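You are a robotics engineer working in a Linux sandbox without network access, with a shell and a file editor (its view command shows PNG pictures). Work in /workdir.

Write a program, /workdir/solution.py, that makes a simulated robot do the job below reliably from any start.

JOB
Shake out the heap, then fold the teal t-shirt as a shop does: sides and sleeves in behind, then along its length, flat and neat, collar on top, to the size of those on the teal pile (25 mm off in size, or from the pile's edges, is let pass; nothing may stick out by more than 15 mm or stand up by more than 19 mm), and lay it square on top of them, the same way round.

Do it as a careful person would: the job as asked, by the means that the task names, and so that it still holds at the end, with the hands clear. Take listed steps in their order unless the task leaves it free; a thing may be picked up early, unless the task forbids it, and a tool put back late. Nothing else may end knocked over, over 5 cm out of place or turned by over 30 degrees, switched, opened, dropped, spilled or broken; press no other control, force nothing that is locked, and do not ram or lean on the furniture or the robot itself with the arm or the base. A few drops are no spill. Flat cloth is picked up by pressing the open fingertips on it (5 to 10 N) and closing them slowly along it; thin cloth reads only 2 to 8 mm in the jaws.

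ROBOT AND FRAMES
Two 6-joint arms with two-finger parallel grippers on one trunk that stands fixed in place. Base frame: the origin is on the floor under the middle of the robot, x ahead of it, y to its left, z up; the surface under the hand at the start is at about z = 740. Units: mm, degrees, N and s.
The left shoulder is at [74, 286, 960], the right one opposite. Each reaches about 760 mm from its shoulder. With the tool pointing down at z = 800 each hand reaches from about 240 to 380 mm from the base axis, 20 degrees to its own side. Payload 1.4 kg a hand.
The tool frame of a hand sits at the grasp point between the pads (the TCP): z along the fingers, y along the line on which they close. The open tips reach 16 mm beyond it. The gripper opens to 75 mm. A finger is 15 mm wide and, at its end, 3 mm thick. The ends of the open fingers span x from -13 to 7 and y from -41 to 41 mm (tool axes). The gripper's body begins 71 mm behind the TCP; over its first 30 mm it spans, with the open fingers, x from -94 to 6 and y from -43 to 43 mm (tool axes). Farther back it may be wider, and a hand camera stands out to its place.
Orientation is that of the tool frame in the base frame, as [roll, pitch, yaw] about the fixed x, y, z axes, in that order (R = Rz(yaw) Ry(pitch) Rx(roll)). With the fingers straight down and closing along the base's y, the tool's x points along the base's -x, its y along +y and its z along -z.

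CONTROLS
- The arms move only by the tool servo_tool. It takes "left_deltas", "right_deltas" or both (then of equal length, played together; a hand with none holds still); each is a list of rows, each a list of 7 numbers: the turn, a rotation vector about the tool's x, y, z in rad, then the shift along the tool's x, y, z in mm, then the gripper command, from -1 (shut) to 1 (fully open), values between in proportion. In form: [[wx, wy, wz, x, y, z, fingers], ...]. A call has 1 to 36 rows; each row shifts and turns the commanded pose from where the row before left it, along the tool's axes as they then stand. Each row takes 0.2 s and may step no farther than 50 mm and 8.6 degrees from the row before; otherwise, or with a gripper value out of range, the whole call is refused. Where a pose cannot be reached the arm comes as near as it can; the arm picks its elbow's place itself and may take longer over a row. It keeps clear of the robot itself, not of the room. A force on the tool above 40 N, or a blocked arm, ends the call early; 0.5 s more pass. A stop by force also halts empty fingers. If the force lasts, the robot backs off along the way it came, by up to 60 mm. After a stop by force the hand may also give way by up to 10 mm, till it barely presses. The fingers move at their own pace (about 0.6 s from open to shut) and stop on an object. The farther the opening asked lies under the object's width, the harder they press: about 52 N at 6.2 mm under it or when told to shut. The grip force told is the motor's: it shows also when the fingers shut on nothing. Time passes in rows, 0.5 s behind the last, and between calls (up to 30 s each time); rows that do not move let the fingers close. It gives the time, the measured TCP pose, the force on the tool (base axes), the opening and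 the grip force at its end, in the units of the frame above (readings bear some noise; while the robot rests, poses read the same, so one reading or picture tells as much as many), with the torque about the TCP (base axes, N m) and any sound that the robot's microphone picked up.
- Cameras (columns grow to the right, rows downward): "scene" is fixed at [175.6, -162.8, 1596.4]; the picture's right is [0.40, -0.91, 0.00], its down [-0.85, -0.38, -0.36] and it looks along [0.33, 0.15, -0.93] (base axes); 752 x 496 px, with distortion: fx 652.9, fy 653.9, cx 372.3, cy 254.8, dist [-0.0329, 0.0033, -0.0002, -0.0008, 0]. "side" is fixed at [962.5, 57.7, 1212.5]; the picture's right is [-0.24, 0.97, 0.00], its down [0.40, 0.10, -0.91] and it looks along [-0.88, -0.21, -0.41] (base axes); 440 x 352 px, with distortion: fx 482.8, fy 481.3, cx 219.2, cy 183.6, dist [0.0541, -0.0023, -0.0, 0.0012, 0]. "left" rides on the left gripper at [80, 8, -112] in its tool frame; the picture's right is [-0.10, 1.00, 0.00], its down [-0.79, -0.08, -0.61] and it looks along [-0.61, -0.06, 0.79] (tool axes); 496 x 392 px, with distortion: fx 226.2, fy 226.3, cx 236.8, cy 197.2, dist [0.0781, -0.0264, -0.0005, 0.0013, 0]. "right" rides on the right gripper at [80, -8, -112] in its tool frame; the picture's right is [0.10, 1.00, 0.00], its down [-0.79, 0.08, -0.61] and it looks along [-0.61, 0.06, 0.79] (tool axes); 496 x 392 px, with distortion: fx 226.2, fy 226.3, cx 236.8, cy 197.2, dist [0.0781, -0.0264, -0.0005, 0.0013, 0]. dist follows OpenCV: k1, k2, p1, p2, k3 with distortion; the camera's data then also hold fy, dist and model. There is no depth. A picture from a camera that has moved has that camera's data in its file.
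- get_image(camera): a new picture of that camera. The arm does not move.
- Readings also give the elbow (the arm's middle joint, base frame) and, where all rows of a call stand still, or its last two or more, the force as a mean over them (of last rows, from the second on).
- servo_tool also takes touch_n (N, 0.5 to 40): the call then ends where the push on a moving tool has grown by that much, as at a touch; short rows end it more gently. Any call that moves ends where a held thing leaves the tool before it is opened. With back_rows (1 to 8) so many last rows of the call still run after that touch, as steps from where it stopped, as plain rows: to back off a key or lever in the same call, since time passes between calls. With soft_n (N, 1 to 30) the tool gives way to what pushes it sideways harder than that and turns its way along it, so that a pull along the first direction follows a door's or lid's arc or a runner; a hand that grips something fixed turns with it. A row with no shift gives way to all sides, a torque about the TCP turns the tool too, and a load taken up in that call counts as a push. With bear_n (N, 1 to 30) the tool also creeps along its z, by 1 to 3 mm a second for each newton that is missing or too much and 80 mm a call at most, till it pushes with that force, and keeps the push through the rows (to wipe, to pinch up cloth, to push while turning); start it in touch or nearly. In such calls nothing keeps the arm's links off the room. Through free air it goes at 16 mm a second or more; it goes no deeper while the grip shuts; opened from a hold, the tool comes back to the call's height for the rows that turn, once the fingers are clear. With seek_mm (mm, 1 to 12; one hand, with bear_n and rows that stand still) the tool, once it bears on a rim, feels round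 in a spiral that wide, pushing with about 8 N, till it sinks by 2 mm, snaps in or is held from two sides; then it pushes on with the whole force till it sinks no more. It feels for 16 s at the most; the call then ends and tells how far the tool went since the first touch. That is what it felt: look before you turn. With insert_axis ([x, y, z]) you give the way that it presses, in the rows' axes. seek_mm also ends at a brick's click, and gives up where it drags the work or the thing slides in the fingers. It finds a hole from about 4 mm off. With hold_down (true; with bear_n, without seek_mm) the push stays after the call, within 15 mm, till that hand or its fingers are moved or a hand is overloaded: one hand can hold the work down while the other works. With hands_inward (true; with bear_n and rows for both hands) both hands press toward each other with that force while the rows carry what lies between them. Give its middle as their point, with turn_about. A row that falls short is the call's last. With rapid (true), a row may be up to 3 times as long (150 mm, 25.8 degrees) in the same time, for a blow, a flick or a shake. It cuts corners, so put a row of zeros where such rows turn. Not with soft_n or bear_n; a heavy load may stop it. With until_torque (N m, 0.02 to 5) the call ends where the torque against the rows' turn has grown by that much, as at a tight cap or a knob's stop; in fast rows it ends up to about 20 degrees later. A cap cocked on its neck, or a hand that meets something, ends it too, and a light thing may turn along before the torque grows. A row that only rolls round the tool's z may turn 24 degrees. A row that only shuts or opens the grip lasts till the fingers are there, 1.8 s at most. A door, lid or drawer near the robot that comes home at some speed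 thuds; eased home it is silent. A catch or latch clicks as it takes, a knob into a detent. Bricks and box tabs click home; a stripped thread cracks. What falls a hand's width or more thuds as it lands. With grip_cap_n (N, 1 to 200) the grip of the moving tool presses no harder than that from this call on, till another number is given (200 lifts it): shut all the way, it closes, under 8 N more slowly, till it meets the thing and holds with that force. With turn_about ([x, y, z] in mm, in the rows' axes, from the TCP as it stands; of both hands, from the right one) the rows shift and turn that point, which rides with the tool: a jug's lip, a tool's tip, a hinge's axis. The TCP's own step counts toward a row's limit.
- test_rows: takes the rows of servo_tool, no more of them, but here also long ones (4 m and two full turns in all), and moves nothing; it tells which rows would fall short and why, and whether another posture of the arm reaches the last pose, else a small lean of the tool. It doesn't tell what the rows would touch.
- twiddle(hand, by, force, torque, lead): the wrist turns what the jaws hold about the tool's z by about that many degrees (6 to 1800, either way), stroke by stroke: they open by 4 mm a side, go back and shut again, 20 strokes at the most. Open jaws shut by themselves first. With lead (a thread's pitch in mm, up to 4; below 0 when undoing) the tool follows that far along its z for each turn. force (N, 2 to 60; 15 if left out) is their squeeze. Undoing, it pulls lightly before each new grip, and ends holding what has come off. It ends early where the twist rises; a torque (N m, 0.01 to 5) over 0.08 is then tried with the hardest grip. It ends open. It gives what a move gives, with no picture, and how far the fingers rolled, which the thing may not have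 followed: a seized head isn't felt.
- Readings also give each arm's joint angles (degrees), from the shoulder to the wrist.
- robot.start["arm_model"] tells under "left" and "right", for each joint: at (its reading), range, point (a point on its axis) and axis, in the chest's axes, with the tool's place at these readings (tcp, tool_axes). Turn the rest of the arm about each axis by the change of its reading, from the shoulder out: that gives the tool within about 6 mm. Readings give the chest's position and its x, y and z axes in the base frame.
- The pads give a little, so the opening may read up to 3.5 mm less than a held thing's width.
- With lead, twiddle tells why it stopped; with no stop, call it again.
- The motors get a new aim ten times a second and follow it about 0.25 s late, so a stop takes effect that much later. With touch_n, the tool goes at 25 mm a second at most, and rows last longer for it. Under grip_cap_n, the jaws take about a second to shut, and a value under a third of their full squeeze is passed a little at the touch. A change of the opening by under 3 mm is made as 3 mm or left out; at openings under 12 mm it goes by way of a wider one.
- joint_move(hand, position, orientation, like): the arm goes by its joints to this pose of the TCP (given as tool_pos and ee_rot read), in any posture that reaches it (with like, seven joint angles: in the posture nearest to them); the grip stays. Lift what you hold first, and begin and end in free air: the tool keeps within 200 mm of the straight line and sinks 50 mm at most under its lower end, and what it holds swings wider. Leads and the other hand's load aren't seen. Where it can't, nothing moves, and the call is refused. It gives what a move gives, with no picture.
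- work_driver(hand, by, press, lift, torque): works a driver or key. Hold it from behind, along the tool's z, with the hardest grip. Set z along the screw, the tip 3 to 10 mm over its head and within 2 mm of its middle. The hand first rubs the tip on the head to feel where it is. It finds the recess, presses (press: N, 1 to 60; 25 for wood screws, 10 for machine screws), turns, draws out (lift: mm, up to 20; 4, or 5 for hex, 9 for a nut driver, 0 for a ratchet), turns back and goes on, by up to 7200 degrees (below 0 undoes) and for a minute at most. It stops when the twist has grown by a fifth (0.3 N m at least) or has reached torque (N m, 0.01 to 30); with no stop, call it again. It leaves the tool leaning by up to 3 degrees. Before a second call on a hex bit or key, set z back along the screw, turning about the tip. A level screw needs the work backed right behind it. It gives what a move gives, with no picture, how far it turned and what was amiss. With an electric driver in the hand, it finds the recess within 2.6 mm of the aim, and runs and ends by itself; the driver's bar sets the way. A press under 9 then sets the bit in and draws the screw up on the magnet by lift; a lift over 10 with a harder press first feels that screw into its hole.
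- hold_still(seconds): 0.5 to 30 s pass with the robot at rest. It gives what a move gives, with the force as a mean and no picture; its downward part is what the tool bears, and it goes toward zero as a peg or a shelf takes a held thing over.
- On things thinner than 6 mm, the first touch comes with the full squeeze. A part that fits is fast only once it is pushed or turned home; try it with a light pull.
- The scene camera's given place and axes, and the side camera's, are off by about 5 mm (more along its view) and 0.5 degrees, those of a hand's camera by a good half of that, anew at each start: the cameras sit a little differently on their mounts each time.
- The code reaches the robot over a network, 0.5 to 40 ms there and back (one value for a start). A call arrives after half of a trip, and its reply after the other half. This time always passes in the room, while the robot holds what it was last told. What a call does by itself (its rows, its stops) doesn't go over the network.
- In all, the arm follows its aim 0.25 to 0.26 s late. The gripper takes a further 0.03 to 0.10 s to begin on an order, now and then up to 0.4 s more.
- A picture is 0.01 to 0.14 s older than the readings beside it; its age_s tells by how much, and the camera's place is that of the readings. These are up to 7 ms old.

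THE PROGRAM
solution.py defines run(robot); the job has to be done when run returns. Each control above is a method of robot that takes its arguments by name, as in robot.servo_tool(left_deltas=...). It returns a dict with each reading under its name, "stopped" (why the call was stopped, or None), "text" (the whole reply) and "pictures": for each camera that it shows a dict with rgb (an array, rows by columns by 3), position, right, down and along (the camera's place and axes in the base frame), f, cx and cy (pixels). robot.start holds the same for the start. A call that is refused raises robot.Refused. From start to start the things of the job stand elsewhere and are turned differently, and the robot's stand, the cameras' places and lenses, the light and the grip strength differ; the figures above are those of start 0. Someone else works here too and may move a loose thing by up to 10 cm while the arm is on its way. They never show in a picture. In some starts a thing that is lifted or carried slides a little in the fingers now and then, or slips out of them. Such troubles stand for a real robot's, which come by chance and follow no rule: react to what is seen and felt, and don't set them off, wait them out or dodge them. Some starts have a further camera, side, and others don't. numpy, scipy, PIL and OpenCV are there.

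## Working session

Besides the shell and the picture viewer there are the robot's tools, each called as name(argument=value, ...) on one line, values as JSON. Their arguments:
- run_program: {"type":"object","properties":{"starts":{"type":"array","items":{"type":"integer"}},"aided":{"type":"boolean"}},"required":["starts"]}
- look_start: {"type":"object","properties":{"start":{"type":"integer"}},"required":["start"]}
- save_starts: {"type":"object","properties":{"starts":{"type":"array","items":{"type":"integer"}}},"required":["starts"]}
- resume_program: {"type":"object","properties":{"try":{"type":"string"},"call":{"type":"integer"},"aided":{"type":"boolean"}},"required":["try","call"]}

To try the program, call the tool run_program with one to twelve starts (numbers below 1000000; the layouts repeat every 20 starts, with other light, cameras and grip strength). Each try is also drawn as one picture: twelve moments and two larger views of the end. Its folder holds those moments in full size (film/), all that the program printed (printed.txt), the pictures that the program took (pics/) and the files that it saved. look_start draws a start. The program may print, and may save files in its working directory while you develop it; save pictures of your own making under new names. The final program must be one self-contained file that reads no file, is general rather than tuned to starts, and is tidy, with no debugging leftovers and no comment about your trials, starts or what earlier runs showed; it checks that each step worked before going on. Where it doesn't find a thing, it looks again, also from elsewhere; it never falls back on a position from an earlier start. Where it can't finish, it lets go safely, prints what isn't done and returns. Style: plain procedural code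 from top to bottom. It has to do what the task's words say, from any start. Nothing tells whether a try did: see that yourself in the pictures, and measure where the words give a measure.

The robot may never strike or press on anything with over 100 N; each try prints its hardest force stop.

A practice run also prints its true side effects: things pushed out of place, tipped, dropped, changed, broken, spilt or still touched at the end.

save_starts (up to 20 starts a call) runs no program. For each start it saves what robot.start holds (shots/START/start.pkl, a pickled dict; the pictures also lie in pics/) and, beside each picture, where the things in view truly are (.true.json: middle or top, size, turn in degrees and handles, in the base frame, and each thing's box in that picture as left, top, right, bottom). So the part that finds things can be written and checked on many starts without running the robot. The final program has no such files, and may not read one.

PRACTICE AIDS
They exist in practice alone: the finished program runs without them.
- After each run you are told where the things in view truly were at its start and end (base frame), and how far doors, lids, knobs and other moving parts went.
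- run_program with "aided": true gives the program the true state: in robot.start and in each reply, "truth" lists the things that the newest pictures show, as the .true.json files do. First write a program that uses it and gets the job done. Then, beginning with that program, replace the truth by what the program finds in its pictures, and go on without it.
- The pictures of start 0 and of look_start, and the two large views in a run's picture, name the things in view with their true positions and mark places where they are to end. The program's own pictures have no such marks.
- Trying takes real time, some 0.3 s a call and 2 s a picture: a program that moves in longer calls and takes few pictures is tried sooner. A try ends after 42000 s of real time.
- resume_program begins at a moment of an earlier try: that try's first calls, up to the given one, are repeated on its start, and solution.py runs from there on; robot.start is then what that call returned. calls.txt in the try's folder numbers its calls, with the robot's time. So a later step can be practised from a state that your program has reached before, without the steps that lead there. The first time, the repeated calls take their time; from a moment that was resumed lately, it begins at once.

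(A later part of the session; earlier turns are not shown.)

```bash
cd /workdir && ls && ls w w/parts && wc -l w/parts/*.py && cat w/parts/a_motion.py
```

```text
pics
runs
shots
solution.py
start0
w
w:
__pycache__
body.pkl
cal0.png
cal1.py
cal13.png
cal19.png
cal3.png
cal4.png
cal7.png
cal9.pkl
cal_20.pkl
cal_21.pkl
cal_22.pkl
cal_24.pkl
cal_25.pkl
cal_27.pkl
cal_29.pkl
cal_32.pkl
cal_33.pkl
cal_34.pkl
cal_38.pkl
cal_39.pkl
dev.py
devlog.py
devrun.py
drv_full.py
drv_last.py
drv_probe.py
e1.py
ed.py
fake.py
jo10.pkl
jo9.pkl
kin.py
lg.py
lk.py
m_scene0.png
m_scene1.png
m_side.png
mk.py
mont.py
ms.sh
o.png
o1
o2
parts
parts_A
parts_B
parts_C
probe.py
sight.pkl
sl.sh
surv.py
surv2.py
t.png
t1.py
t2.py
t3.py
t4.py
t5.py
t6.py
t7.py
t8.py
t_bed.py
t_body.py
t_cal.py
t_fake.py
t_jo.py
t_jo2.py
t_jo3.py
t_jo4.py
t_jo5.py
t_jo6.py
t_jo7.py
t_jo8.py
t_m.py
t_ov.py
u.py
v.png
v1.png
v1.py
v2.png
v2.py
v3.py
v4.py
v5.py
v6.py
vl.py

w/parts:
__pycache__
a_motion.py
b_see.py
c_hands.py
d_shirt.py
  175 w/parts/a_motion.py
  299 w/parts/b_see.py
  200 w/parts/c_hands.py
  399 w/parts/d_shirt.py
 1073 total
import re

import cv2
import numpy as np
from scipy import ndimage
from scipy.optimize import least_squares
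from scipy.spatial.transform import Rotation

TABLE_Z = 740.0
HANDS = ("left", "right")
SIDE = {"left": 1.0, "right": -1.0}
UP = np.array([0.0, 0.0, 1.0])

# Joint ranges that are used (turntable, shoulder, elbow, wrist pitch, wrist yaw, roll).
JOINT_LOW = np.array([-100, -80, 27, -84, -80, -115.0])
JOINT_HIGH = np.array([100, 112, 160, 85, 80, 115.0])
REST = {"left": (-8, -10, 85, 75, 0, 0), "right": (0, -10, 85, 75, 0, 0)}

robot = None
aim = {}        # hand -> [position, rotation, grip], as last commanded
readings = {}   # the newest readings
holding = set()   # the hands that hold cloth
# How things truly stand against their readings. For a hand: the six joints' offsets (degrees) and the
# arm's shift (mm); then, for every camera, its turn (degrees) and shift (mm) on its mount.
errors = {"left": np.zeros(15), "right": np.zeros(15), "scene": np.zeros(6)}


class Trouble(Exception):
    """A step did not work; the hands let go and the job is looked at anew."""


# ---------------------------------------------------------------- arm geometry

def unit(degrees):
    return np.array([np.cos(np.radians(degrees)), np.sin(np.radians(degrees))])


def bearing(v):
    return np.degrees(np.arctan2(v[1], v[0]))


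def wrap(degrees):
    return (degrees + 180) % 360 - 180


def at_height(xy, z):
    return np.array([xy[0], xy[1], z], float)


def shoulder(hand):
    return np.array([60.0, 300.0 * SIDE[hand], 960.0])


def reach(hand, spot):
    return np.linalg.norm(spot - shoulder(hand)[:2], axis=-1)


def tool_axes(heading, tilt):
    """Fingers down, swung up by tilt towards heading; the jaws close level and across it."""
    h, t = np.broadcast_arrays(np.radians(heading), np.radians(tilt))
    z = np.stack([np.sin(t) * np.cos(h), np.sin(t) * np.sin(h), -np.cos(t)], -1)
    y = np.stack([-np.sin(h), np.cos(h), np.zeros(h.shape)], -1)
    return np.stack([np.cross(y, z), y, z], -1)


def joints_for(hand, position, axes):
    """Joint angles for one pose, or for a stack of poses."""
    x, z = axes[..., 0], axes[..., 2]
    wrist = position - 166.2 * z - 44.4 * x - shoulder(hand)
    turn = np.arctan2(wrist[..., 1], wrist[..., 0])
    out = np.stack([np.cos(turn), np.sin(turn), np.zeros(turn.shape)], -1)
    yaw = np.arcsin(np.clip((z * np.cross(UP, out)).sum(-1), -1, 1))
    pitch = (np.arctan2((z * out).sum(-1), z[..., 2]) + np.pi / 2) % (2 * np.pi) - np.pi / 2
    r = np.hypot(wrist[..., 0], wrist[..., 1]) - 20 - 74 * np.sin(pitch)
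    h = wrist[..., 2] - 74 * np.cos(pitch)
    bend = np.arccos(np.clip((r * r + h * h - 264 ** 2 - 252.3 ** 2) / (2 * 264 * 252.3), -1, 1))
    lift = np.arctan2(r, h) - np.arctan2(252.3 * np.sin(bend), 264 + 252.3 * np.cos(bend))
    elbow = bend + np.radians(13.76)
    x0 = np.cos(pitch)[..., None] * out - np.sin(pitch)[..., None] * UP
    roll = np.arctan2((x * np.cross(z, x0)).sum(-1), (x * x0).sum(-1))
    return np.degrees(np.stack([turn, lift, elbow, pitch - lift - elbow, yaw, roll], -1))


def pose_for(hand, joints):
    """The pose for one set of joint angles, or for a stack of them."""
    turn, lift, elbow, wrist_pitch, yaw, roll = np.split(np.radians(joints), 6, -1)
    out = np.cos(turn) * (1, 0, 0) + np.sin(turn) * (0, 1, 0)
    pitch = lift + elbow + wrist_pitch
    upper, fore, last, x0 = (np.sin(a) * out + np.cos(a) * UP
                             for a in (lift, lift + elbow - np.radians(13.76), pitch, pitch + np.pi / 2))
    wrist = shoulder(hand) + 20 * out + 264 * upper + 252.3 * fore + 74 * last
    z = np.cos(yaw) * last + np.sin(yaw) * np.cross(UP, out)
    x = np.cos(roll) * x0 + np.sin(roll) * np.cross(z, x0)
    return wrist + 166.2 * z + 44.4 * x, np.stack([x, np.cross(z, x), z], -1)


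def arm_shift(hand, error):
    """The arms are set up so that the joints' offsets do not move a hand that points down straight ahead."""
    ahead = np.array([0, 20, 108, 52, 0, 0.0])
    return error[6:9] + pose_for(hand, ahead)[0] - pose_for(hand, ahead + error[:6])[0]


def true_pose(hand, joints, error=None):
    error = errors[hand] if error is None else error
    position, axes = pose_for(hand, joints + error[:6])
    return position + arm_shift(hand, error), axes


def true_joints(hand, position, axes):
    """The joint readings at which the tool truly has this pose."""
    return joints_for(hand, position - arm_shift(hand, errors[hand]), axes) - errors[hand][:6]


def in_range(joints):
    return ((joints >= JOINT_LOW) & (joints <= JOINT_HIGH)).all(-1)


# ---------------------------------------------------------------- moving

def measured(hand):
    return np.array(readings[hand + "_tool_pos"], float)


def adopt_measured(hand):
    aim[hand][0] = measured(hand)
    aim[hand][1] = Rotation.from_euler("xyz", readings[hand + "_ee_rot"], degrees=True).as_matrix()


def play(poses, grip=None):
    """Runs the hands through their poses, one a row, and checks that they got there."""
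    done = 0
    while done < len(next(iter(poses.values()))):
        deltas = {}
        for hand, path in poses.items():
            rows = []
            for position, axes in path[done:done + 36]:
                last_position, last_axes, last_grip = aim[hand]
                aim[hand] = [position, axes, last_grip if grip is None or hand in holding else grip]
                rows.append([*Rotation.from_matrix(last_axes.T @ axes).as_rotvec(),
                             *(last_axes.T @ (position - last_position)), aim[hand][2]])
            deltas[hand + "_deltas"] = np.array(rows, float).tolist()
        steps = np.vstack(list(deltas.values()))
        rapid = bool(np.linalg.norm(steps[:, 3:6], axis=1).max() > 49
                     or np.linalg.norm(steps[:, :3], axis=1).max() > np.radians(8.4))
        reply = robot.servo_tool(rapid=rapid, **deltas)
        readings.update(reply)
        short = re.search(r"out of reach\D*(\d+)", reply["text"])   # such a row is the call's last
        done += int(short[1]) if short else len(rows)
        missed = max(np.linalg.norm(measured(hand) - path[done - 1][0]) for hand, path in poses.items())
        if reply["stopped"] or short or missed > 70:
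            for hand in poses:
                adopt_measured(hand)
            if reply["stopped"] or missed > 40:
                raise Trouble(reply["stopped"] or "an arm fell short of its aim")
        for hand in holding:
            if readings[hand + "_grip_width"] < 0.5:
                raise Trouble(f"the {hand} hand has lost the cloth")


def sweep(routes, pace=100, grip=None, rest=0):
    """Moves the hands together through lists of joint angles, at most pace mm a row."""
    current = {hand: joints_for(hand, *aim[hand][:2]) for hand in routes}
    poses = {hand: [] for hand in routes}
    for leg in zip(*routes.values()):
        goal = dict(zip(routes, np.array(leg, float)))
        count = 1
        for hand in routes:
            samples = [pose_for(hand, q) for q in np.linspace(current[hand], goal[hand], 7)]
            for (p0, r0), (p1, r1) in zip(samples, samples[1:]):
                turn = np.degrees(Rotation.from_matrix(r0.T @ r1).magnitude())
                count = max(count, int(np.ceil(6 * max(np.linalg.norm(p1 - p0) / pace, turn / 20))))
        for hand in routes:
            poses[hand] += [pose_for(hand, q) for q in np.linspace(current[hand], goal[hand], count + 1)[1:]]
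        current = goal
    play({hand: path + path[-1:] * rest for hand, path in poses.items()}, grip)
```

```bash
cd /workdir && cat w/parts/b_see.py
```

```text
from a_motion import *
# ---------------------------------------------------------------- outlines on the table

TABLE_SIZE = (800.0, 1400.0)
BOARD_SIZE = (392.0, 322.0)
PILE_SIZE = (372.0, 286.0)
PILE_Z = TABLE_Z + 47
# Landmarks: their size, the layer of a picture that shows their edge, its height and its least step.
TABLE = {"table": (TABLE_SIZE, "light", TABLE_Z, 0.12)}
BOARD = {"board": (BOARD_SIZE, "wood", TABLE_Z + 5, 0.35)}

# The map of the table top: cell size, and the place of every cell.
CELL = 2.5
MAP_ORIGIN = np.array([50.0, -1000.0])
MAP_XY = MAP_ORIGIN + CELL * np.moveaxis(np.mgrid[:440, :640], 0, -1)


def rectangle(length, width):
    return np.array([(-1, -1), (1, -1), (1, 1), (-1, 1), (-1, -1)]) * (length / 2, width / 2)


def turned(points, degrees):
    c, s = unit(degrees)
    return np.asarray(points, float) @ np.array([[c, s], [-s, c]])


def placed(points, pose):
    """From a thing's own frame to the base frame; pose is x, y and turn."""
    return turned(points, pose[2]) + pose[:2]


def local(points, pose):
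    return turned(np.asarray(points, float) - pose[:2], -pose[2])


def inside(points, pose, size, margin=0):
    return (np.abs(local(points, pose)) < np.array(size) / 2 - margin).all(-1)


def beads(corners, spacing):
    """Points along a counter-clockwise line of corners, and their outward normals."""
    points, normals = [], []
    for a, b in zip(corners[:-1], corners[1:]):
        length = np.linalg.norm(b - a)
        count = max(1, round(length / spacing))
        points += [a + (b - a) * (k + 0.5) / count for k in range(count)]
        normals += [turned((b - a) / length, -90)] * count
    return np.array(points), np.array(normals)


def on_map(field, points):
    cells = (np.asarray(points, float) - MAP_ORIGIN) / CELL
    return ndimage.map_coordinates(np.asarray(field, np.float32), np.moveaxis(cells, -1, 0).reshape(2, -1),
                                   order=1).reshape(cells.shape[:-1])


def slopes_of(field, band):
    """The field's gradient on a map of half the size, smoothed over band mm; nan counts as no slope."""
    slopes = np.gradient(cv2.GaussianBlur(np.asarray(field, np.float32), (5, 5), 1)[::2, ::2])
    return np.array([cv2.GaussianBlur(np.nan_to_num(slope), (0, 0), band / CELL / 2) for slope in slopes])


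def best_poses(slopes, points, normals, turns):
    """For each turn, the place where a field falls off most across the outline; best first."""
    shape = (384, 480)
    spectra = np.fft.rfft2(slopes, shape)
    found = []
    for turn in turns:
        cells = np.round(turned(points, turn) / (2 * CELL)).astype(int) % shape
        kernel = np.zeros((2, *shape), np.float32)
        np.add.at(kernel, (slice(None), *cells.T), -turned(normals, turn).T)
        score = np.fft.irfft2((spectra * np.fft.rfft2(kernel).conj()).sum(0), shape)
        score = score[:slopes.shape[1], :slopes.shape[2]]
        cell = np.unravel_index(score.argmax(), score.shape)
        found.append((score[cell], np.array([*(MAP_ORIGIN + 2 * CELL * np.array(cell)), turn])))
    return [pose for _, pose in sorted(found, key=lambda item: -item[0])]


def edge_offsets(value_at, points, normals, reach, least):
    """How far along each normal the value falls most steeply; nan where it does not."""
    steps = np.arange(-reach - 4, reach + 4.01, 1.0)
    values = value_at(points[:, None] + normals[:, None] * steps[:, None])
    falls = ndimage.gaussian_filter1d(values[:, :-8] - values[:, 8:], 1.5, axis=1)
    best = np.nan_to_num(falls).argmax(1)
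    sure = (falls[np.arange(len(best)), best] > least) & (best > 0) & (best < falls.shape[1] - 1)
    return np.where(sure, steps[best + 4], np.nan)


def settle(field, points, normals, pose, reaches=(25, 12, 8)):
    """Draws an outline onto the field's edge; gives the pose and what is left at each point."""
    def offsets(reach):
        return edge_offsets(lambda p: on_map(field, p), placed(points, pose), turned(normals, pose[2]), reach, 0.3)

    pose = np.array(pose, float)
    for reach in reaches:
        off = offsets(reach)
        sure = np.isfinite(off)
        if sure.sum() < 5:
            break
        across = turned(normals[sure], pose[2])
        goal = placed(points[sure], pose) + across * off[sure, None]
        pose = pose + least_squares(
            lambda step: np.r_[((placed(points[sure], pose + step) - goal) * across).sum(1), 0.05 * step],
            np.zeros(3), loss="cauchy", f_scale=reach / 3).x
    return pose, offsets(30)


# ---------------------------------------------------------------- seeing

# Two postures of both arms; their four pictures cover the part of the table that is in reach.
VIEWS = ({"left": (2, 25, 79, 71, -43, -100), "right": (52, -2, 91, 74, -28, -106)},
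         {"left": (-55, 3, 69, 79, 37, 110), "right": (-16, 24, 60, 82, -24, -110)})
# Lower views, like the stances of the work, that serve to calibrate the arms: left x, y, heading, tilt.
NEAR_VIEWS = ((300, 300, 0, 0), (600, 300, 0, 30), (300, 200, 60, 0), (350, 330, -70, 0))
# What the shut gripper hides of its own camera's picture, in focal lengths from the centre.
GRIPPER_SHADOW = np.array([(-0.08, -0.22), (0.08, -0.22), (0.38, 0.22), (0.44, 0.41), (0.86, 0.45),
                           (0.86, 1.5), (-0.86, 1.5), (-0.86, 0.45), (-0.44, 0.41), (-0.38, 0.22)])
BEAM = (160.0, 440.0, 900.0)   # how far the robot's own beam reaches ahead, sideways and up

# How large each part of a camera's error is likely to be.
HAND_SPREAD = np.array([0.5, 0.5, 0.5, 3.5, 1.5, 3.5, 2.5, 2.5, 2.5, 0.3, 0.3, 0.3, 2, 2, 2.5])
SPREAD = {"left": HAND_SPREAD, "right": HAND_SPREAD, "scene": np.array([0.35, 0.35, 0.35, 3.5, 3.5, 3.5])}

world = {}   # the poses of the table, the board and the pile, as last seen


def prepare(picture, camera, joints=None):
    """Adds to a picture its brightness, tealness and woodness, and how far each pixel is from its rims."""
    rgb = picture["rgb"].astype(np.float32)
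    clear = np.ones(rgb.shape[:2], np.uint8)
    if camera in HANDS:
        shadow = GRIPPER_SHADOW * picture["f"] + (picture["cx"], picture["cy"])
        cv2.fillPoly(clear, [shadow.round().astype(np.int32)], 0)
    bright, spread = rgb.mean(2), np.ptp(rgb, axis=2)
    plain = (clear > 0) & (spread < 0.35 * bright)
    white = np.median(rgb[plain & (bright >= np.percentile(bright[plain], 60))], axis=0)
    red, green, blue = np.moveaxis(cv2.GaussianBlur(rgb / white, (0, 0), 0.6), -1, 0)
    light = np.log((red + green + blue) / 3 + 0.05)
    teal = np.clip((np.minimum(green, 1.15 * blue) - red) / (green + red + 0.08) / 0.27, 0, 1)
    return {**picture, "camera": camera, "joints": joints,
            "colour": np.dstack([red, green, blue]),
            "light": light, "teal": teal,
            "cloth": np.where((teal < 0.4) & (light < -1.1), np.float32("nan"), teal),
            "wood": np.clip((red - blue) / (red + blue + 0.15) / 0.27, 0, 1),
            "clear": cv2.distanceTransform(np.pad(clear, 1), cv2.DIST_L2, 3)[1:-1, 1:-1]}


def eye(picture, error=None):
    """True place and axes of the camera that took a picture."""
    camera = picture["camera"]
    error = errors[camera] if error is None else error
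    place, axes = np.array(picture["position"]), np.array([picture["right"], picture["down"], picture["along"]]).T
    if camera in HANDS:
        read_tool, read_axes = pose_for(camera, picture["joints"])
        true_tool, true_axes = true_pose(camera, picture["joints"], error)
        turn = true_axes @ read_axes.T
        place, axes = true_tool + turn @ (place - read_tool), turn @ axes
    return place + axes @ error[-3:], axes @ cv2.Rodrigues(np.radians(error[-6:-3]))[0]


def in_picture(picture, layer, points, z, error=None):
    """A layer of the picture at points of a level plane; nan where these are not in view."""
    place, axes = eye(picture, error)
    rays = (points - place[:2]) @ axes[:2] + (z - place[2]) * axes[2]
    x, y = np.moveaxis(np.clip(rays[..., :2] / np.maximum(rays[..., 2:], 1), -1.4, 1.4), -1, 0)
    k1, k2, p1, p2, k3 = picture["dist"]
    r2 = x * x + y * y
    scale = 1 + k1 * r2 + k2 * r2 ** 2 + k3 * r2 ** 3
    u = (picture["f"] * (x * scale + 2 * p1 * x * y + p2 * (r2 + 2 * x * x)) + picture["cx"]).astype(np.float32)
    v = (picture["fy"] * (y * scale + p1 * (r2 + 2 * y * y) + 2 * p2 * x * y) + picture["cy"]).astype(np.float32)
    passing = place[:2] + (points - place[:2]) * (place[2] - BEAM[2]) / (place[2] - z)
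    hidden = (passing[..., 0] < BEAM[0]) & (np.abs(passing[..., 1]) < BEAM[1])
    values = cv2.remap(picture[layer], u, v, cv2.INTER_LINEAR)
    values[hidden | (r2 > 1.95) | (cv2.remap(picture["clear"], u, v, cv2.INTER_LINEAR) < 2)] = np.nan
    return values


def chart(pictures, layer, z, past_pile=False):
    """Maps a layer at height z, each cell mostly from the picture that sees it best; nan where none does."""
    total, weights = 0, 0
    for picture in pictures:
        place, _ = eye(picture)
        slant = np.linalg.norm(MAP_XY - place[:2], axis=-1) / (place[2] - z)
        margin = np.nan_to_num(in_picture(picture, "clear", MAP_XY, z))
        values = in_picture(picture, layer, MAP_XY, z)
        weight = np.minimum(margin / 15, 1) ** 2 / (0.4 + slant ** 2) ** 4
        if past_pile:
            for height in (z, PILE_Z):
                passing = place[:2] + (MAP_XY - place[:2]) * (place[2] - height) / (place[2] - z)
                weight *= ~inside(passing, world["board"], BOARD_SIZE, -5)
        weight = (weight[..., None] if values.ndim == 3 else weight) * np.isfinite(values)
        total, weights = total + weight * np.nan_to_num(values), weights + weight
    return (total / np.where(weights > 1e-8, weights, np.nan)).astype(np.float32)


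def sightings(picture, landmarks, reach):
    """Rays to where a picture shows the landmarks' edges, with the points of the edges that they belong to."""
    place, axes = eye(picture)
    for name, (size, layer, z, least) in landmarks.items():
        points, normals = beads(rectangle(*size), 12)
        where, across = placed(points, world[name]), turned(normals, world[name][2])
        off = edge_offsets(lambda p: in_picture(picture, layer, p, z), where, across, reach, least)
        rays = np.c_[where + across * off[:, None], np.full(len(off), z)] - place
        pixel = np.maximum((rays ** 2).sum(1) / (place[2] - z) / 230, 1.2)
        shaded = (normals[:, 0] > 0.5) & (name == "table")   # the wall's shadow blurs the far edge
        sure = pixel < 9
        yield name, z, rays[sure] @ axes, points[sure], normals[sure], (pixel + 12 * shaded)[sure]


def align(pictures, landmarks, reaches, cameras=()):
    """Adjusts the landmarks' poses, and these cameras' errors, till all pictures agree on the landmarks' edges."""
    unknowns = {**{camera: errors[camera] for camera in cameras}, **{name: world[name] for name in landmarks}}
    state = np.concatenate(list(unknowns.values()))
    cuts = np.cumsum([len(value) for value in unknowns.values()])[:-1]
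    prior = np.diag(np.concatenate([SPREAD[camera] ** -2 for camera in cameras] + [np.zeros(3 * len(landmarks))]))

    def misfit(values):
        trial, terms = dict(zip(unknowns, np.split(values, cuts))), []
        for picture, edges in zip(pictures, seen):
            place, axes = eye(picture, trial.get(picture["camera"]))
            for name, z, rays, points, normals, pixel in edges:
                rays = rays @ axes.T
                hits = place[:2] + rays[:, :2] * (z - place[2]) / rays[:, 2:]
                terms.append(((local(hits, trial[name]) - points) * normals).sum(1) / pixel)
        return np.concatenate(terms)

    for reach in reaches:
        seen = [list(sightings(picture, landmarks, reach)) for picture in pictures]
        off = misfit(state)
        slopes = np.array([misfit(state + nudge) - off for nudge in 0.01 * np.eye(len(state))]).T / 0.01
        step = np.zeros(len(state))
        for tolerance in np.geomspace(reach / 3, max(0.5, reach / 12), 12):
            weighted = slopes.T * 0.3 / tolerance ** 2 / (1 + ((off + slopes @ step) / tolerance) ** 2)
            step = -np.linalg.solve(weighted @ slopes + prior + 1e-3 * np.eye(len(state)),
                                    weighted @ off + prior @ state)
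        state = state + step
        for name, value in zip(unknowns, np.split(state, cuts)):
            (errors if name in errors else world)[name] = value


def best_wrist(pictures, landmarks):
    """Tries all likely offsets of a wrist and gives those that show the landmarks' edges best."""
    trials = np.mgrid[-9:9.1:1, -4:4.1:1, -10:10.1:1.25].reshape(3, -1).T @ np.eye(3, len(HAND_SPREAD), 3)
    oddness = ((trials / HAND_SPREAD) ** 2).sum(1)
    trials, score = trials[oddness < 10], -oddness[oddness < 10] / 4
    for name, (size, layer, z, least) in landmarks.items():
        points, normals = beads(rectangle(*size), 25)
        where, across = placed(points, world[name]), turned(normals, world[name][2])
        line = where[:, None] + across[:, None] * np.array([-35, -12, 12])[:, None]
        for index, trial in enumerate(trials):
            for picture in pictures:
                deep, inside, outside = in_picture(picture, layer, line, z, trial).T
                score[index] += np.nansum(np.clip((inside - outside) / least, 0, 2) * (deep > outside))
    return trials[score.argmax()]


def calibrate(high, low):
    """Finds the table, the board, and how the arms and cameras truly stand against their readings."""
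    slopes = sum(slopes_of(in_picture(picture, "light", MAP_XY, TABLE_Z), 20) for picture in high)
    world["table"] = best_poses(slopes, *beads(rectangle(*TABLE_SIZE), 20), range(-30, 31, 2))[0]
    align(high, TABLE, (80, 60, 40, 20), errors)
    slopes = sum(slopes_of(in_picture(picture, "teal", MAP_XY, PILE_Z), 15) for picture in high)
    world["board"] = best_poses(slopes, *beads(rectangle(*PILE_SIZE), 10), range(-44, 45, 2))[0]
    align(high, TABLE | BOARD, (35, 20), errors)
    for hand in HANDS:
        errors[hand] = best_wrist([picture for picture in high if picture["camera"] == hand], TABLE | BOARD)
    align(high + low, TABLE | BOARD, (30, 25, 20, 12, 8, 6, 6), errors)


def find_board(pictures):
    wood = np.where(inside(MAP_XY, world["table"], TABLE_SIZE, -40), chart(pictures, "wood", TABLE_Z + 5), np.nan)
    world["board"] = best_poses(slopes_of(wood, 5), *beads(rectangle(*BOARD_SIZE), 10), range(-44, 45, 2))[0]
    align(pictures, BOARD, (15, 8, 6))


def take_picture(camera):
    joints = joints_for(camera, *aim[camera][:2]) if camera in HANDS else None
    return prepare(robot.get_image(camera=camera)["pictures"][camera], camera, joints)


def look(hands=HANDS):
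    """Pictures of the table from above, by the cameras of these empty hands."""
    pictures = []
    for view in VIEWS:
        sweep({hand: [view[hand]] for hand in hands}, grip=-1, rest=1)
        pictures += [take_picture(hand) for hand in hands]
    sweep({hand: [REST[hand]] for hand in hands})
    return pictures


def find_bearings():
    """Looks from above and from nearby, and calibrates by what is seen."""
    high, low = [take_picture("scene")] + look(), []
    for x, y, heading, tilt in NEAR_VIEWS:
        sweep({hand: [joints_for(hand, np.array([x, y * SIDE[hand], 940.0]), tool_axes(heading * SIDE[hand], tilt))]
               for hand in HANDS}, rest=1)
        low += [take_picture(hand) for hand in HANDS]
    sweep({hand: [REST[hand]] for hand in HANDS})
    calibrate(high, low)
```

```bash
cd /workdir && cat w/parts/c_hands.py
```

```text
from b_see import *
# ---------------------------------------------------------------- working with the fingertips

FINGER = 14.0   # from the grasp point to where cloth is held, along the fingers
SLANT = 0.55   # how far off square the board can be pushed
# The hand's camera and body: where they are on the tool, how far the robot's beam keeps them off, and their girth.
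BULKY_PARTS = (((80, 0, -112), (201, 490, 892), 30), ((-44, 0, -100), (252, 540, 1060), 55))
SWIVELS, TILTS = np.meshgrid(np.arange(-90, 91, 5.0), np.arange(-30, 124, 3.0), indexing="ij")


def tip_of(hand, read=False):
    """Where the fingertips are told to be, or where they are read to be, corrected."""
    axes = Rotation.from_euler("xyz", readings[hand + "_ee_rot"], degrees=True).as_matrix()
    position, axes = true_pose(hand, joints_for(hand, *((measured(hand), axes) if read else aim[hand][:2])))
    return position + FINGER * axes[:, 2]


def stance(hand):
    """Heading and tilt of the tool, as it is told to be."""
    axes = true_pose(hand, joints_for(hand, *aim[hand][:2]))[1]
    heading = wrap(bearing(axes[:, 1]) - 90)
    return heading, np.degrees(np.arctan2(axes[:2, 2] @ unit(heading), -axes[2, 2]))


def options(hand, tip, heading, firmness=1.0, floor=TABLE_Z, lean=0, finger=FINGER):
    """Joint angles and awkwardness of every stance that puts the fingertips here; inf where none does."""
    axes = tool_axes(heading + SWIVELS, TILTS)
    joints = true_joints(hand, tip - finger * axes[..., 2], axes)
    room = np.minimum(joints - JOINT_LOW, JOINT_HIGH - joints)
    clear = max(tip[2], floor + 6) + axes[..., 2, :] @ (100, 0, -112 - finger) > floor + 22
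    tool, axes = pose_for(hand, joints)
    clear &= reach(hand, (tool - axes @ (44.4, 0, 166.2))[..., :2]) > 80   # the wrist keeps off the turntable's axis
    for part, keep_out, girth in BULKY_PARTS:
        place = tool + axes @ part
        clear &= (np.abs(place) > keep_out).any(-1)
        clear &= local(place[..., :2], world["table"])[..., 1] < TABLE_SIZE[1] / 2 + 60 - girth
    cost = firmness * (SWIVELS / 20) ** 2 + ((TILTS - lean) / (12 if lean else 50)) ** 2
    cost += (np.maximum(0, 10 - room) ** 2).sum(-1) / 60
    return joints, np.where(clear & (room.min(-1) > 0), cost, np.inf)


def awkwardness(hand, tip, heading=0.0, firmness=1.0, floor=TABLE_Z):
    return options(hand, tip, heading, firmness, floor)[1].min()


def postures(hand, tips, headings, firmness=1.0, floor=TABLE_Z, lean=0, start=None):
    """The smoothest and least awkward joint angles along a path of the fingertips."""
    def change(swivel, tilt):
        return ((SWIVELS - swivel) / 5) ** 2 + ((TILTS - tilt) / 6) ** 2

    totals, choices = [], []
    total = np.zeros(SWIVELS.shape) if start is None else change(start[0] - headings[0], start[1])
    steps = -np.add.outer(np.arange(-3, 4) ** 2, (np.arange(-6, 7) / 2) ** 2)
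    for tip, heading in zip(tips, headings):
        joints, cost = options(hand, tip, heading, firmness, floor, lean)
        total = ndimage.grey_erosion(total, structure=steps, mode="nearest") + cost
        if not np.isfinite(total.min()):
            raise Trouble(f"the {hand} hand cannot reach {np.round(tip)}")
        totals.append(total)
        choices.append(joints)
    path, onward = [], 0
    for total, joints in zip(totals[::-1], choices[::-1]):
        best = np.unravel_index((total + onward).argmin(), total.shape)
        onward = change(SWIVELS[best], TILTS[best])
        path.append(joints[best])
    return path[::-1]


def carry(paths, headings=None, pace=45, firmness=1.0, floor=TABLE_Z, lean=0, grip=None, rest=0):
    """Moves the fingertips together along lines of points, turning evenly to the given headings."""
    corners = {hand: np.array([tip_of(hand), *path], float) for hand, path in paths.items()}
    legs = np.max([np.linalg.norm(np.diff(points, axis=0), axis=1) for points in corners.values()], axis=0)
    turn = max(abs(heading - stance(hand)[0]) for hand, heading in headings.items()) if headings else 0
    counts = np.ceil(np.maximum(legs / pace, turn / 8 * legs / (legs.sum() + 1e-6))).clip(1).astype(int)
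    routes = {}
    for hand, points in corners.items():
        tips = np.vstack([np.linspace(a, b, count + 1)[1:] for a, b, count in zip(points, points[1:], counts)])
        first = stance(hand)
        turning = np.linspace(first[0], headings[hand] if headings else first[0], len(tips) + 1)[1:]
        routes[hand] = postures(hand, tips, turning, firmness, floor, lean, first)
    sweep(routes, 140, grip, rest)


def shift(moves, grip=None, rows=1):
    """Small moves of the hands that leave their turn as it is."""
    play({hand: [(aim[hand][0] + np.array(move) * k / rows, aim[hand][1]) for k in range(1, rows + 1)]
          for hand, move in moves.items()}, grip)


def retire(hands):
    """Takes empty hands up and back to where they rest."""
    routes = {}
    for hand in hands:
        joints = joints_for(hand, *aim[hand][:2])
        raised = joints - (0, 25, 0, 0, 0, 0) if aim[hand][0][2] < 1000 else joints
        routes[hand] = [raised, REST[hand]]
    sweep(routes)


def peek(hand, spot, offsets=(-90, 90)):
    """Pictures of the table before and behind a spot, by the camera of an empty hand."""
    pictures = []
    for offset in offsets:
        joints, cost = options(hand, at_height(np.add(spot, (offset, 0)), TABLE_Z), 0, 3, finger=320)
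        sweep({hand: [joints[np.unravel_index(cost.argmin(), cost.shape)]]}, grip=-1, rest=1)
        pictures.append(take_picture(hand))
    return pictures


def hover(spots, headings, grip, firmness, lean=0):
    """Brings open hands from above to just over their spots."""
    routes = {}
    for hand, spot in spots.items():
        tips = [at_height(spot, TABLE_Z + height) for height in (170, 120, 70, 18)]
        routes[hand] = postures(hand, tips, [headings[hand]] * 4, firmness, lean=lean)
    sweep({hand: route[:3] for hand, route in routes.items()}, grip=grip)
    sweep({hand: route[3:] for hand, route in routes.items()}, pace=30)


def pinch(spots, headings, opening=0.4, firmness=1.0, lean=0):
    """Presses the open fingertips on the cloth and shuts them along it, across the heading."""
    hover(spots, headings, opening, firmness, lean)
    for depth in (14, 24):
        moves = {}
        for hand, spot in spots.items():
            softness = max(0, reach(hand, spot) - 400) / 22
            moves[hand] = at_height(0.7 * (spot - tip_of(hand, read=True)[:2]).clip(-10, 10),
                                    TABLE_Z - depth - softness - tip_of(hand)[2])
        shift(moves, rows=3)
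        shift({hand: (0, 0, 0) for hand in spots}, grip=-1)
        holding.update(hand for hand in spots if readings[hand + "_grip_width"] > 1)
        spots = {hand: spot for hand, spot in spots.items() if hand not in holding}
        if not spots:
            return
        shift({hand: (0, 0, TABLE_Z + 25 - tip_of(hand)[2]) for hand in spots}, grip=opening, rows=3)
    raise Trouble("the fingers did not pick up the cloth")


def let_go(hands, floor=TABLE_Z):
    """Opens the hands and draws them up."""
    holding.difference_update(hands)
    shift({hand: (0, 0, 0) for hand in hands}, grip=0.2)
    carry({hand: [tip_of(hand) + 40 * UP, at_height(tip_of(hand), max(tip_of(hand)[2] + 50, floor + 200))]
           for hand in hands}, firmness=0.3, floor=floor)


def gap():
    return np.linalg.norm(tip_of("left", read=True) - tip_of("right", read=True))


def pull_taut():
    """Moves the hands apart till the cloth between them holds them back; gives its length."""
    across = tip_of("left") - tip_of("right")
    across /= np.linalg.norm(across)
    while gap() < 860:
        strain = np.linalg.norm(tip_of("left") - tip_of("right")) - gap()
        if strain > 30:
            return gap()
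        carry({hand: [tip_of(hand) + (50 - strain) / 2 * SIDE[hand] * across] for hand in HANDS}, firmness=0.3)
    raise Trouble("the hands do not hold the same cloth")


def shake(hands, stroke, times=2):
    carry({hand: [tip_of(hand) + np.array(stroke) * out for out in (1, 1, 0, 0) * times] for hand in hands},
          pace=140, firmness=0.3)


def moved(pose, step):
    """A pose shifted along its own axes."""
    return np.array([*placed(step, pose), pose[2]])


def push_line(board, goal):
    """Where a fingertip starts, meets the board's edge and ends, to push it to the goal and turn it on the way."""
    move = local(goal[:2], board)
    way = np.array([np.clip(move[0] / abs(move[1]), -SLANT, SLANT), np.sign(move[1])])
    distance = min(abs(move[1]), 220)
    lever = np.radians(goal[2] - board[2]) * 110 / np.expm1(distance / 275)
    contact = -way * (BOARD_SIZE[1] / 2 + 3) + (np.clip(lever, -30, 30) * way[1], 0)
    for nearer in range(0, 121, 20):
        line = placed(contact - (nearer, 0) + np.outer([-16, 0, min(distance + 10, 240 - 1.5 * nearer)], way), board)
        if awkwardness("right", at_height(line[0], TABLE_Z), board[2], 10) < 8:
            return line
    raise Trouble("the board's edge is out of reach")


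def move_board(goal, good):
    """Pushes the board towards a goal with the right hand's shut fingers till it is seen in a good place."""
    for _ in range(5):
        board = world["board"]
        if good(board) or abs(local(goal[:2], board)[1]) < 8:
            return
        start, contact, end = push_line(board, goal)
        hover({"right": start}, {"right": board[2]}, -1, 10)
        carry({"right": [at_height(point, TABLE_Z + 1) for point in (start, end)]}, {"right": board[2]}, 15, 10)
        clear = end + start - contact
        carry({"right": [at_height(clear, TABLE_Z + 10), at_height(clear, TABLE_Z + 190)]}, firmness=3)
        retire(["right"])
        find_board(look())
    raise Trouble("the board would not slide to its place")
```

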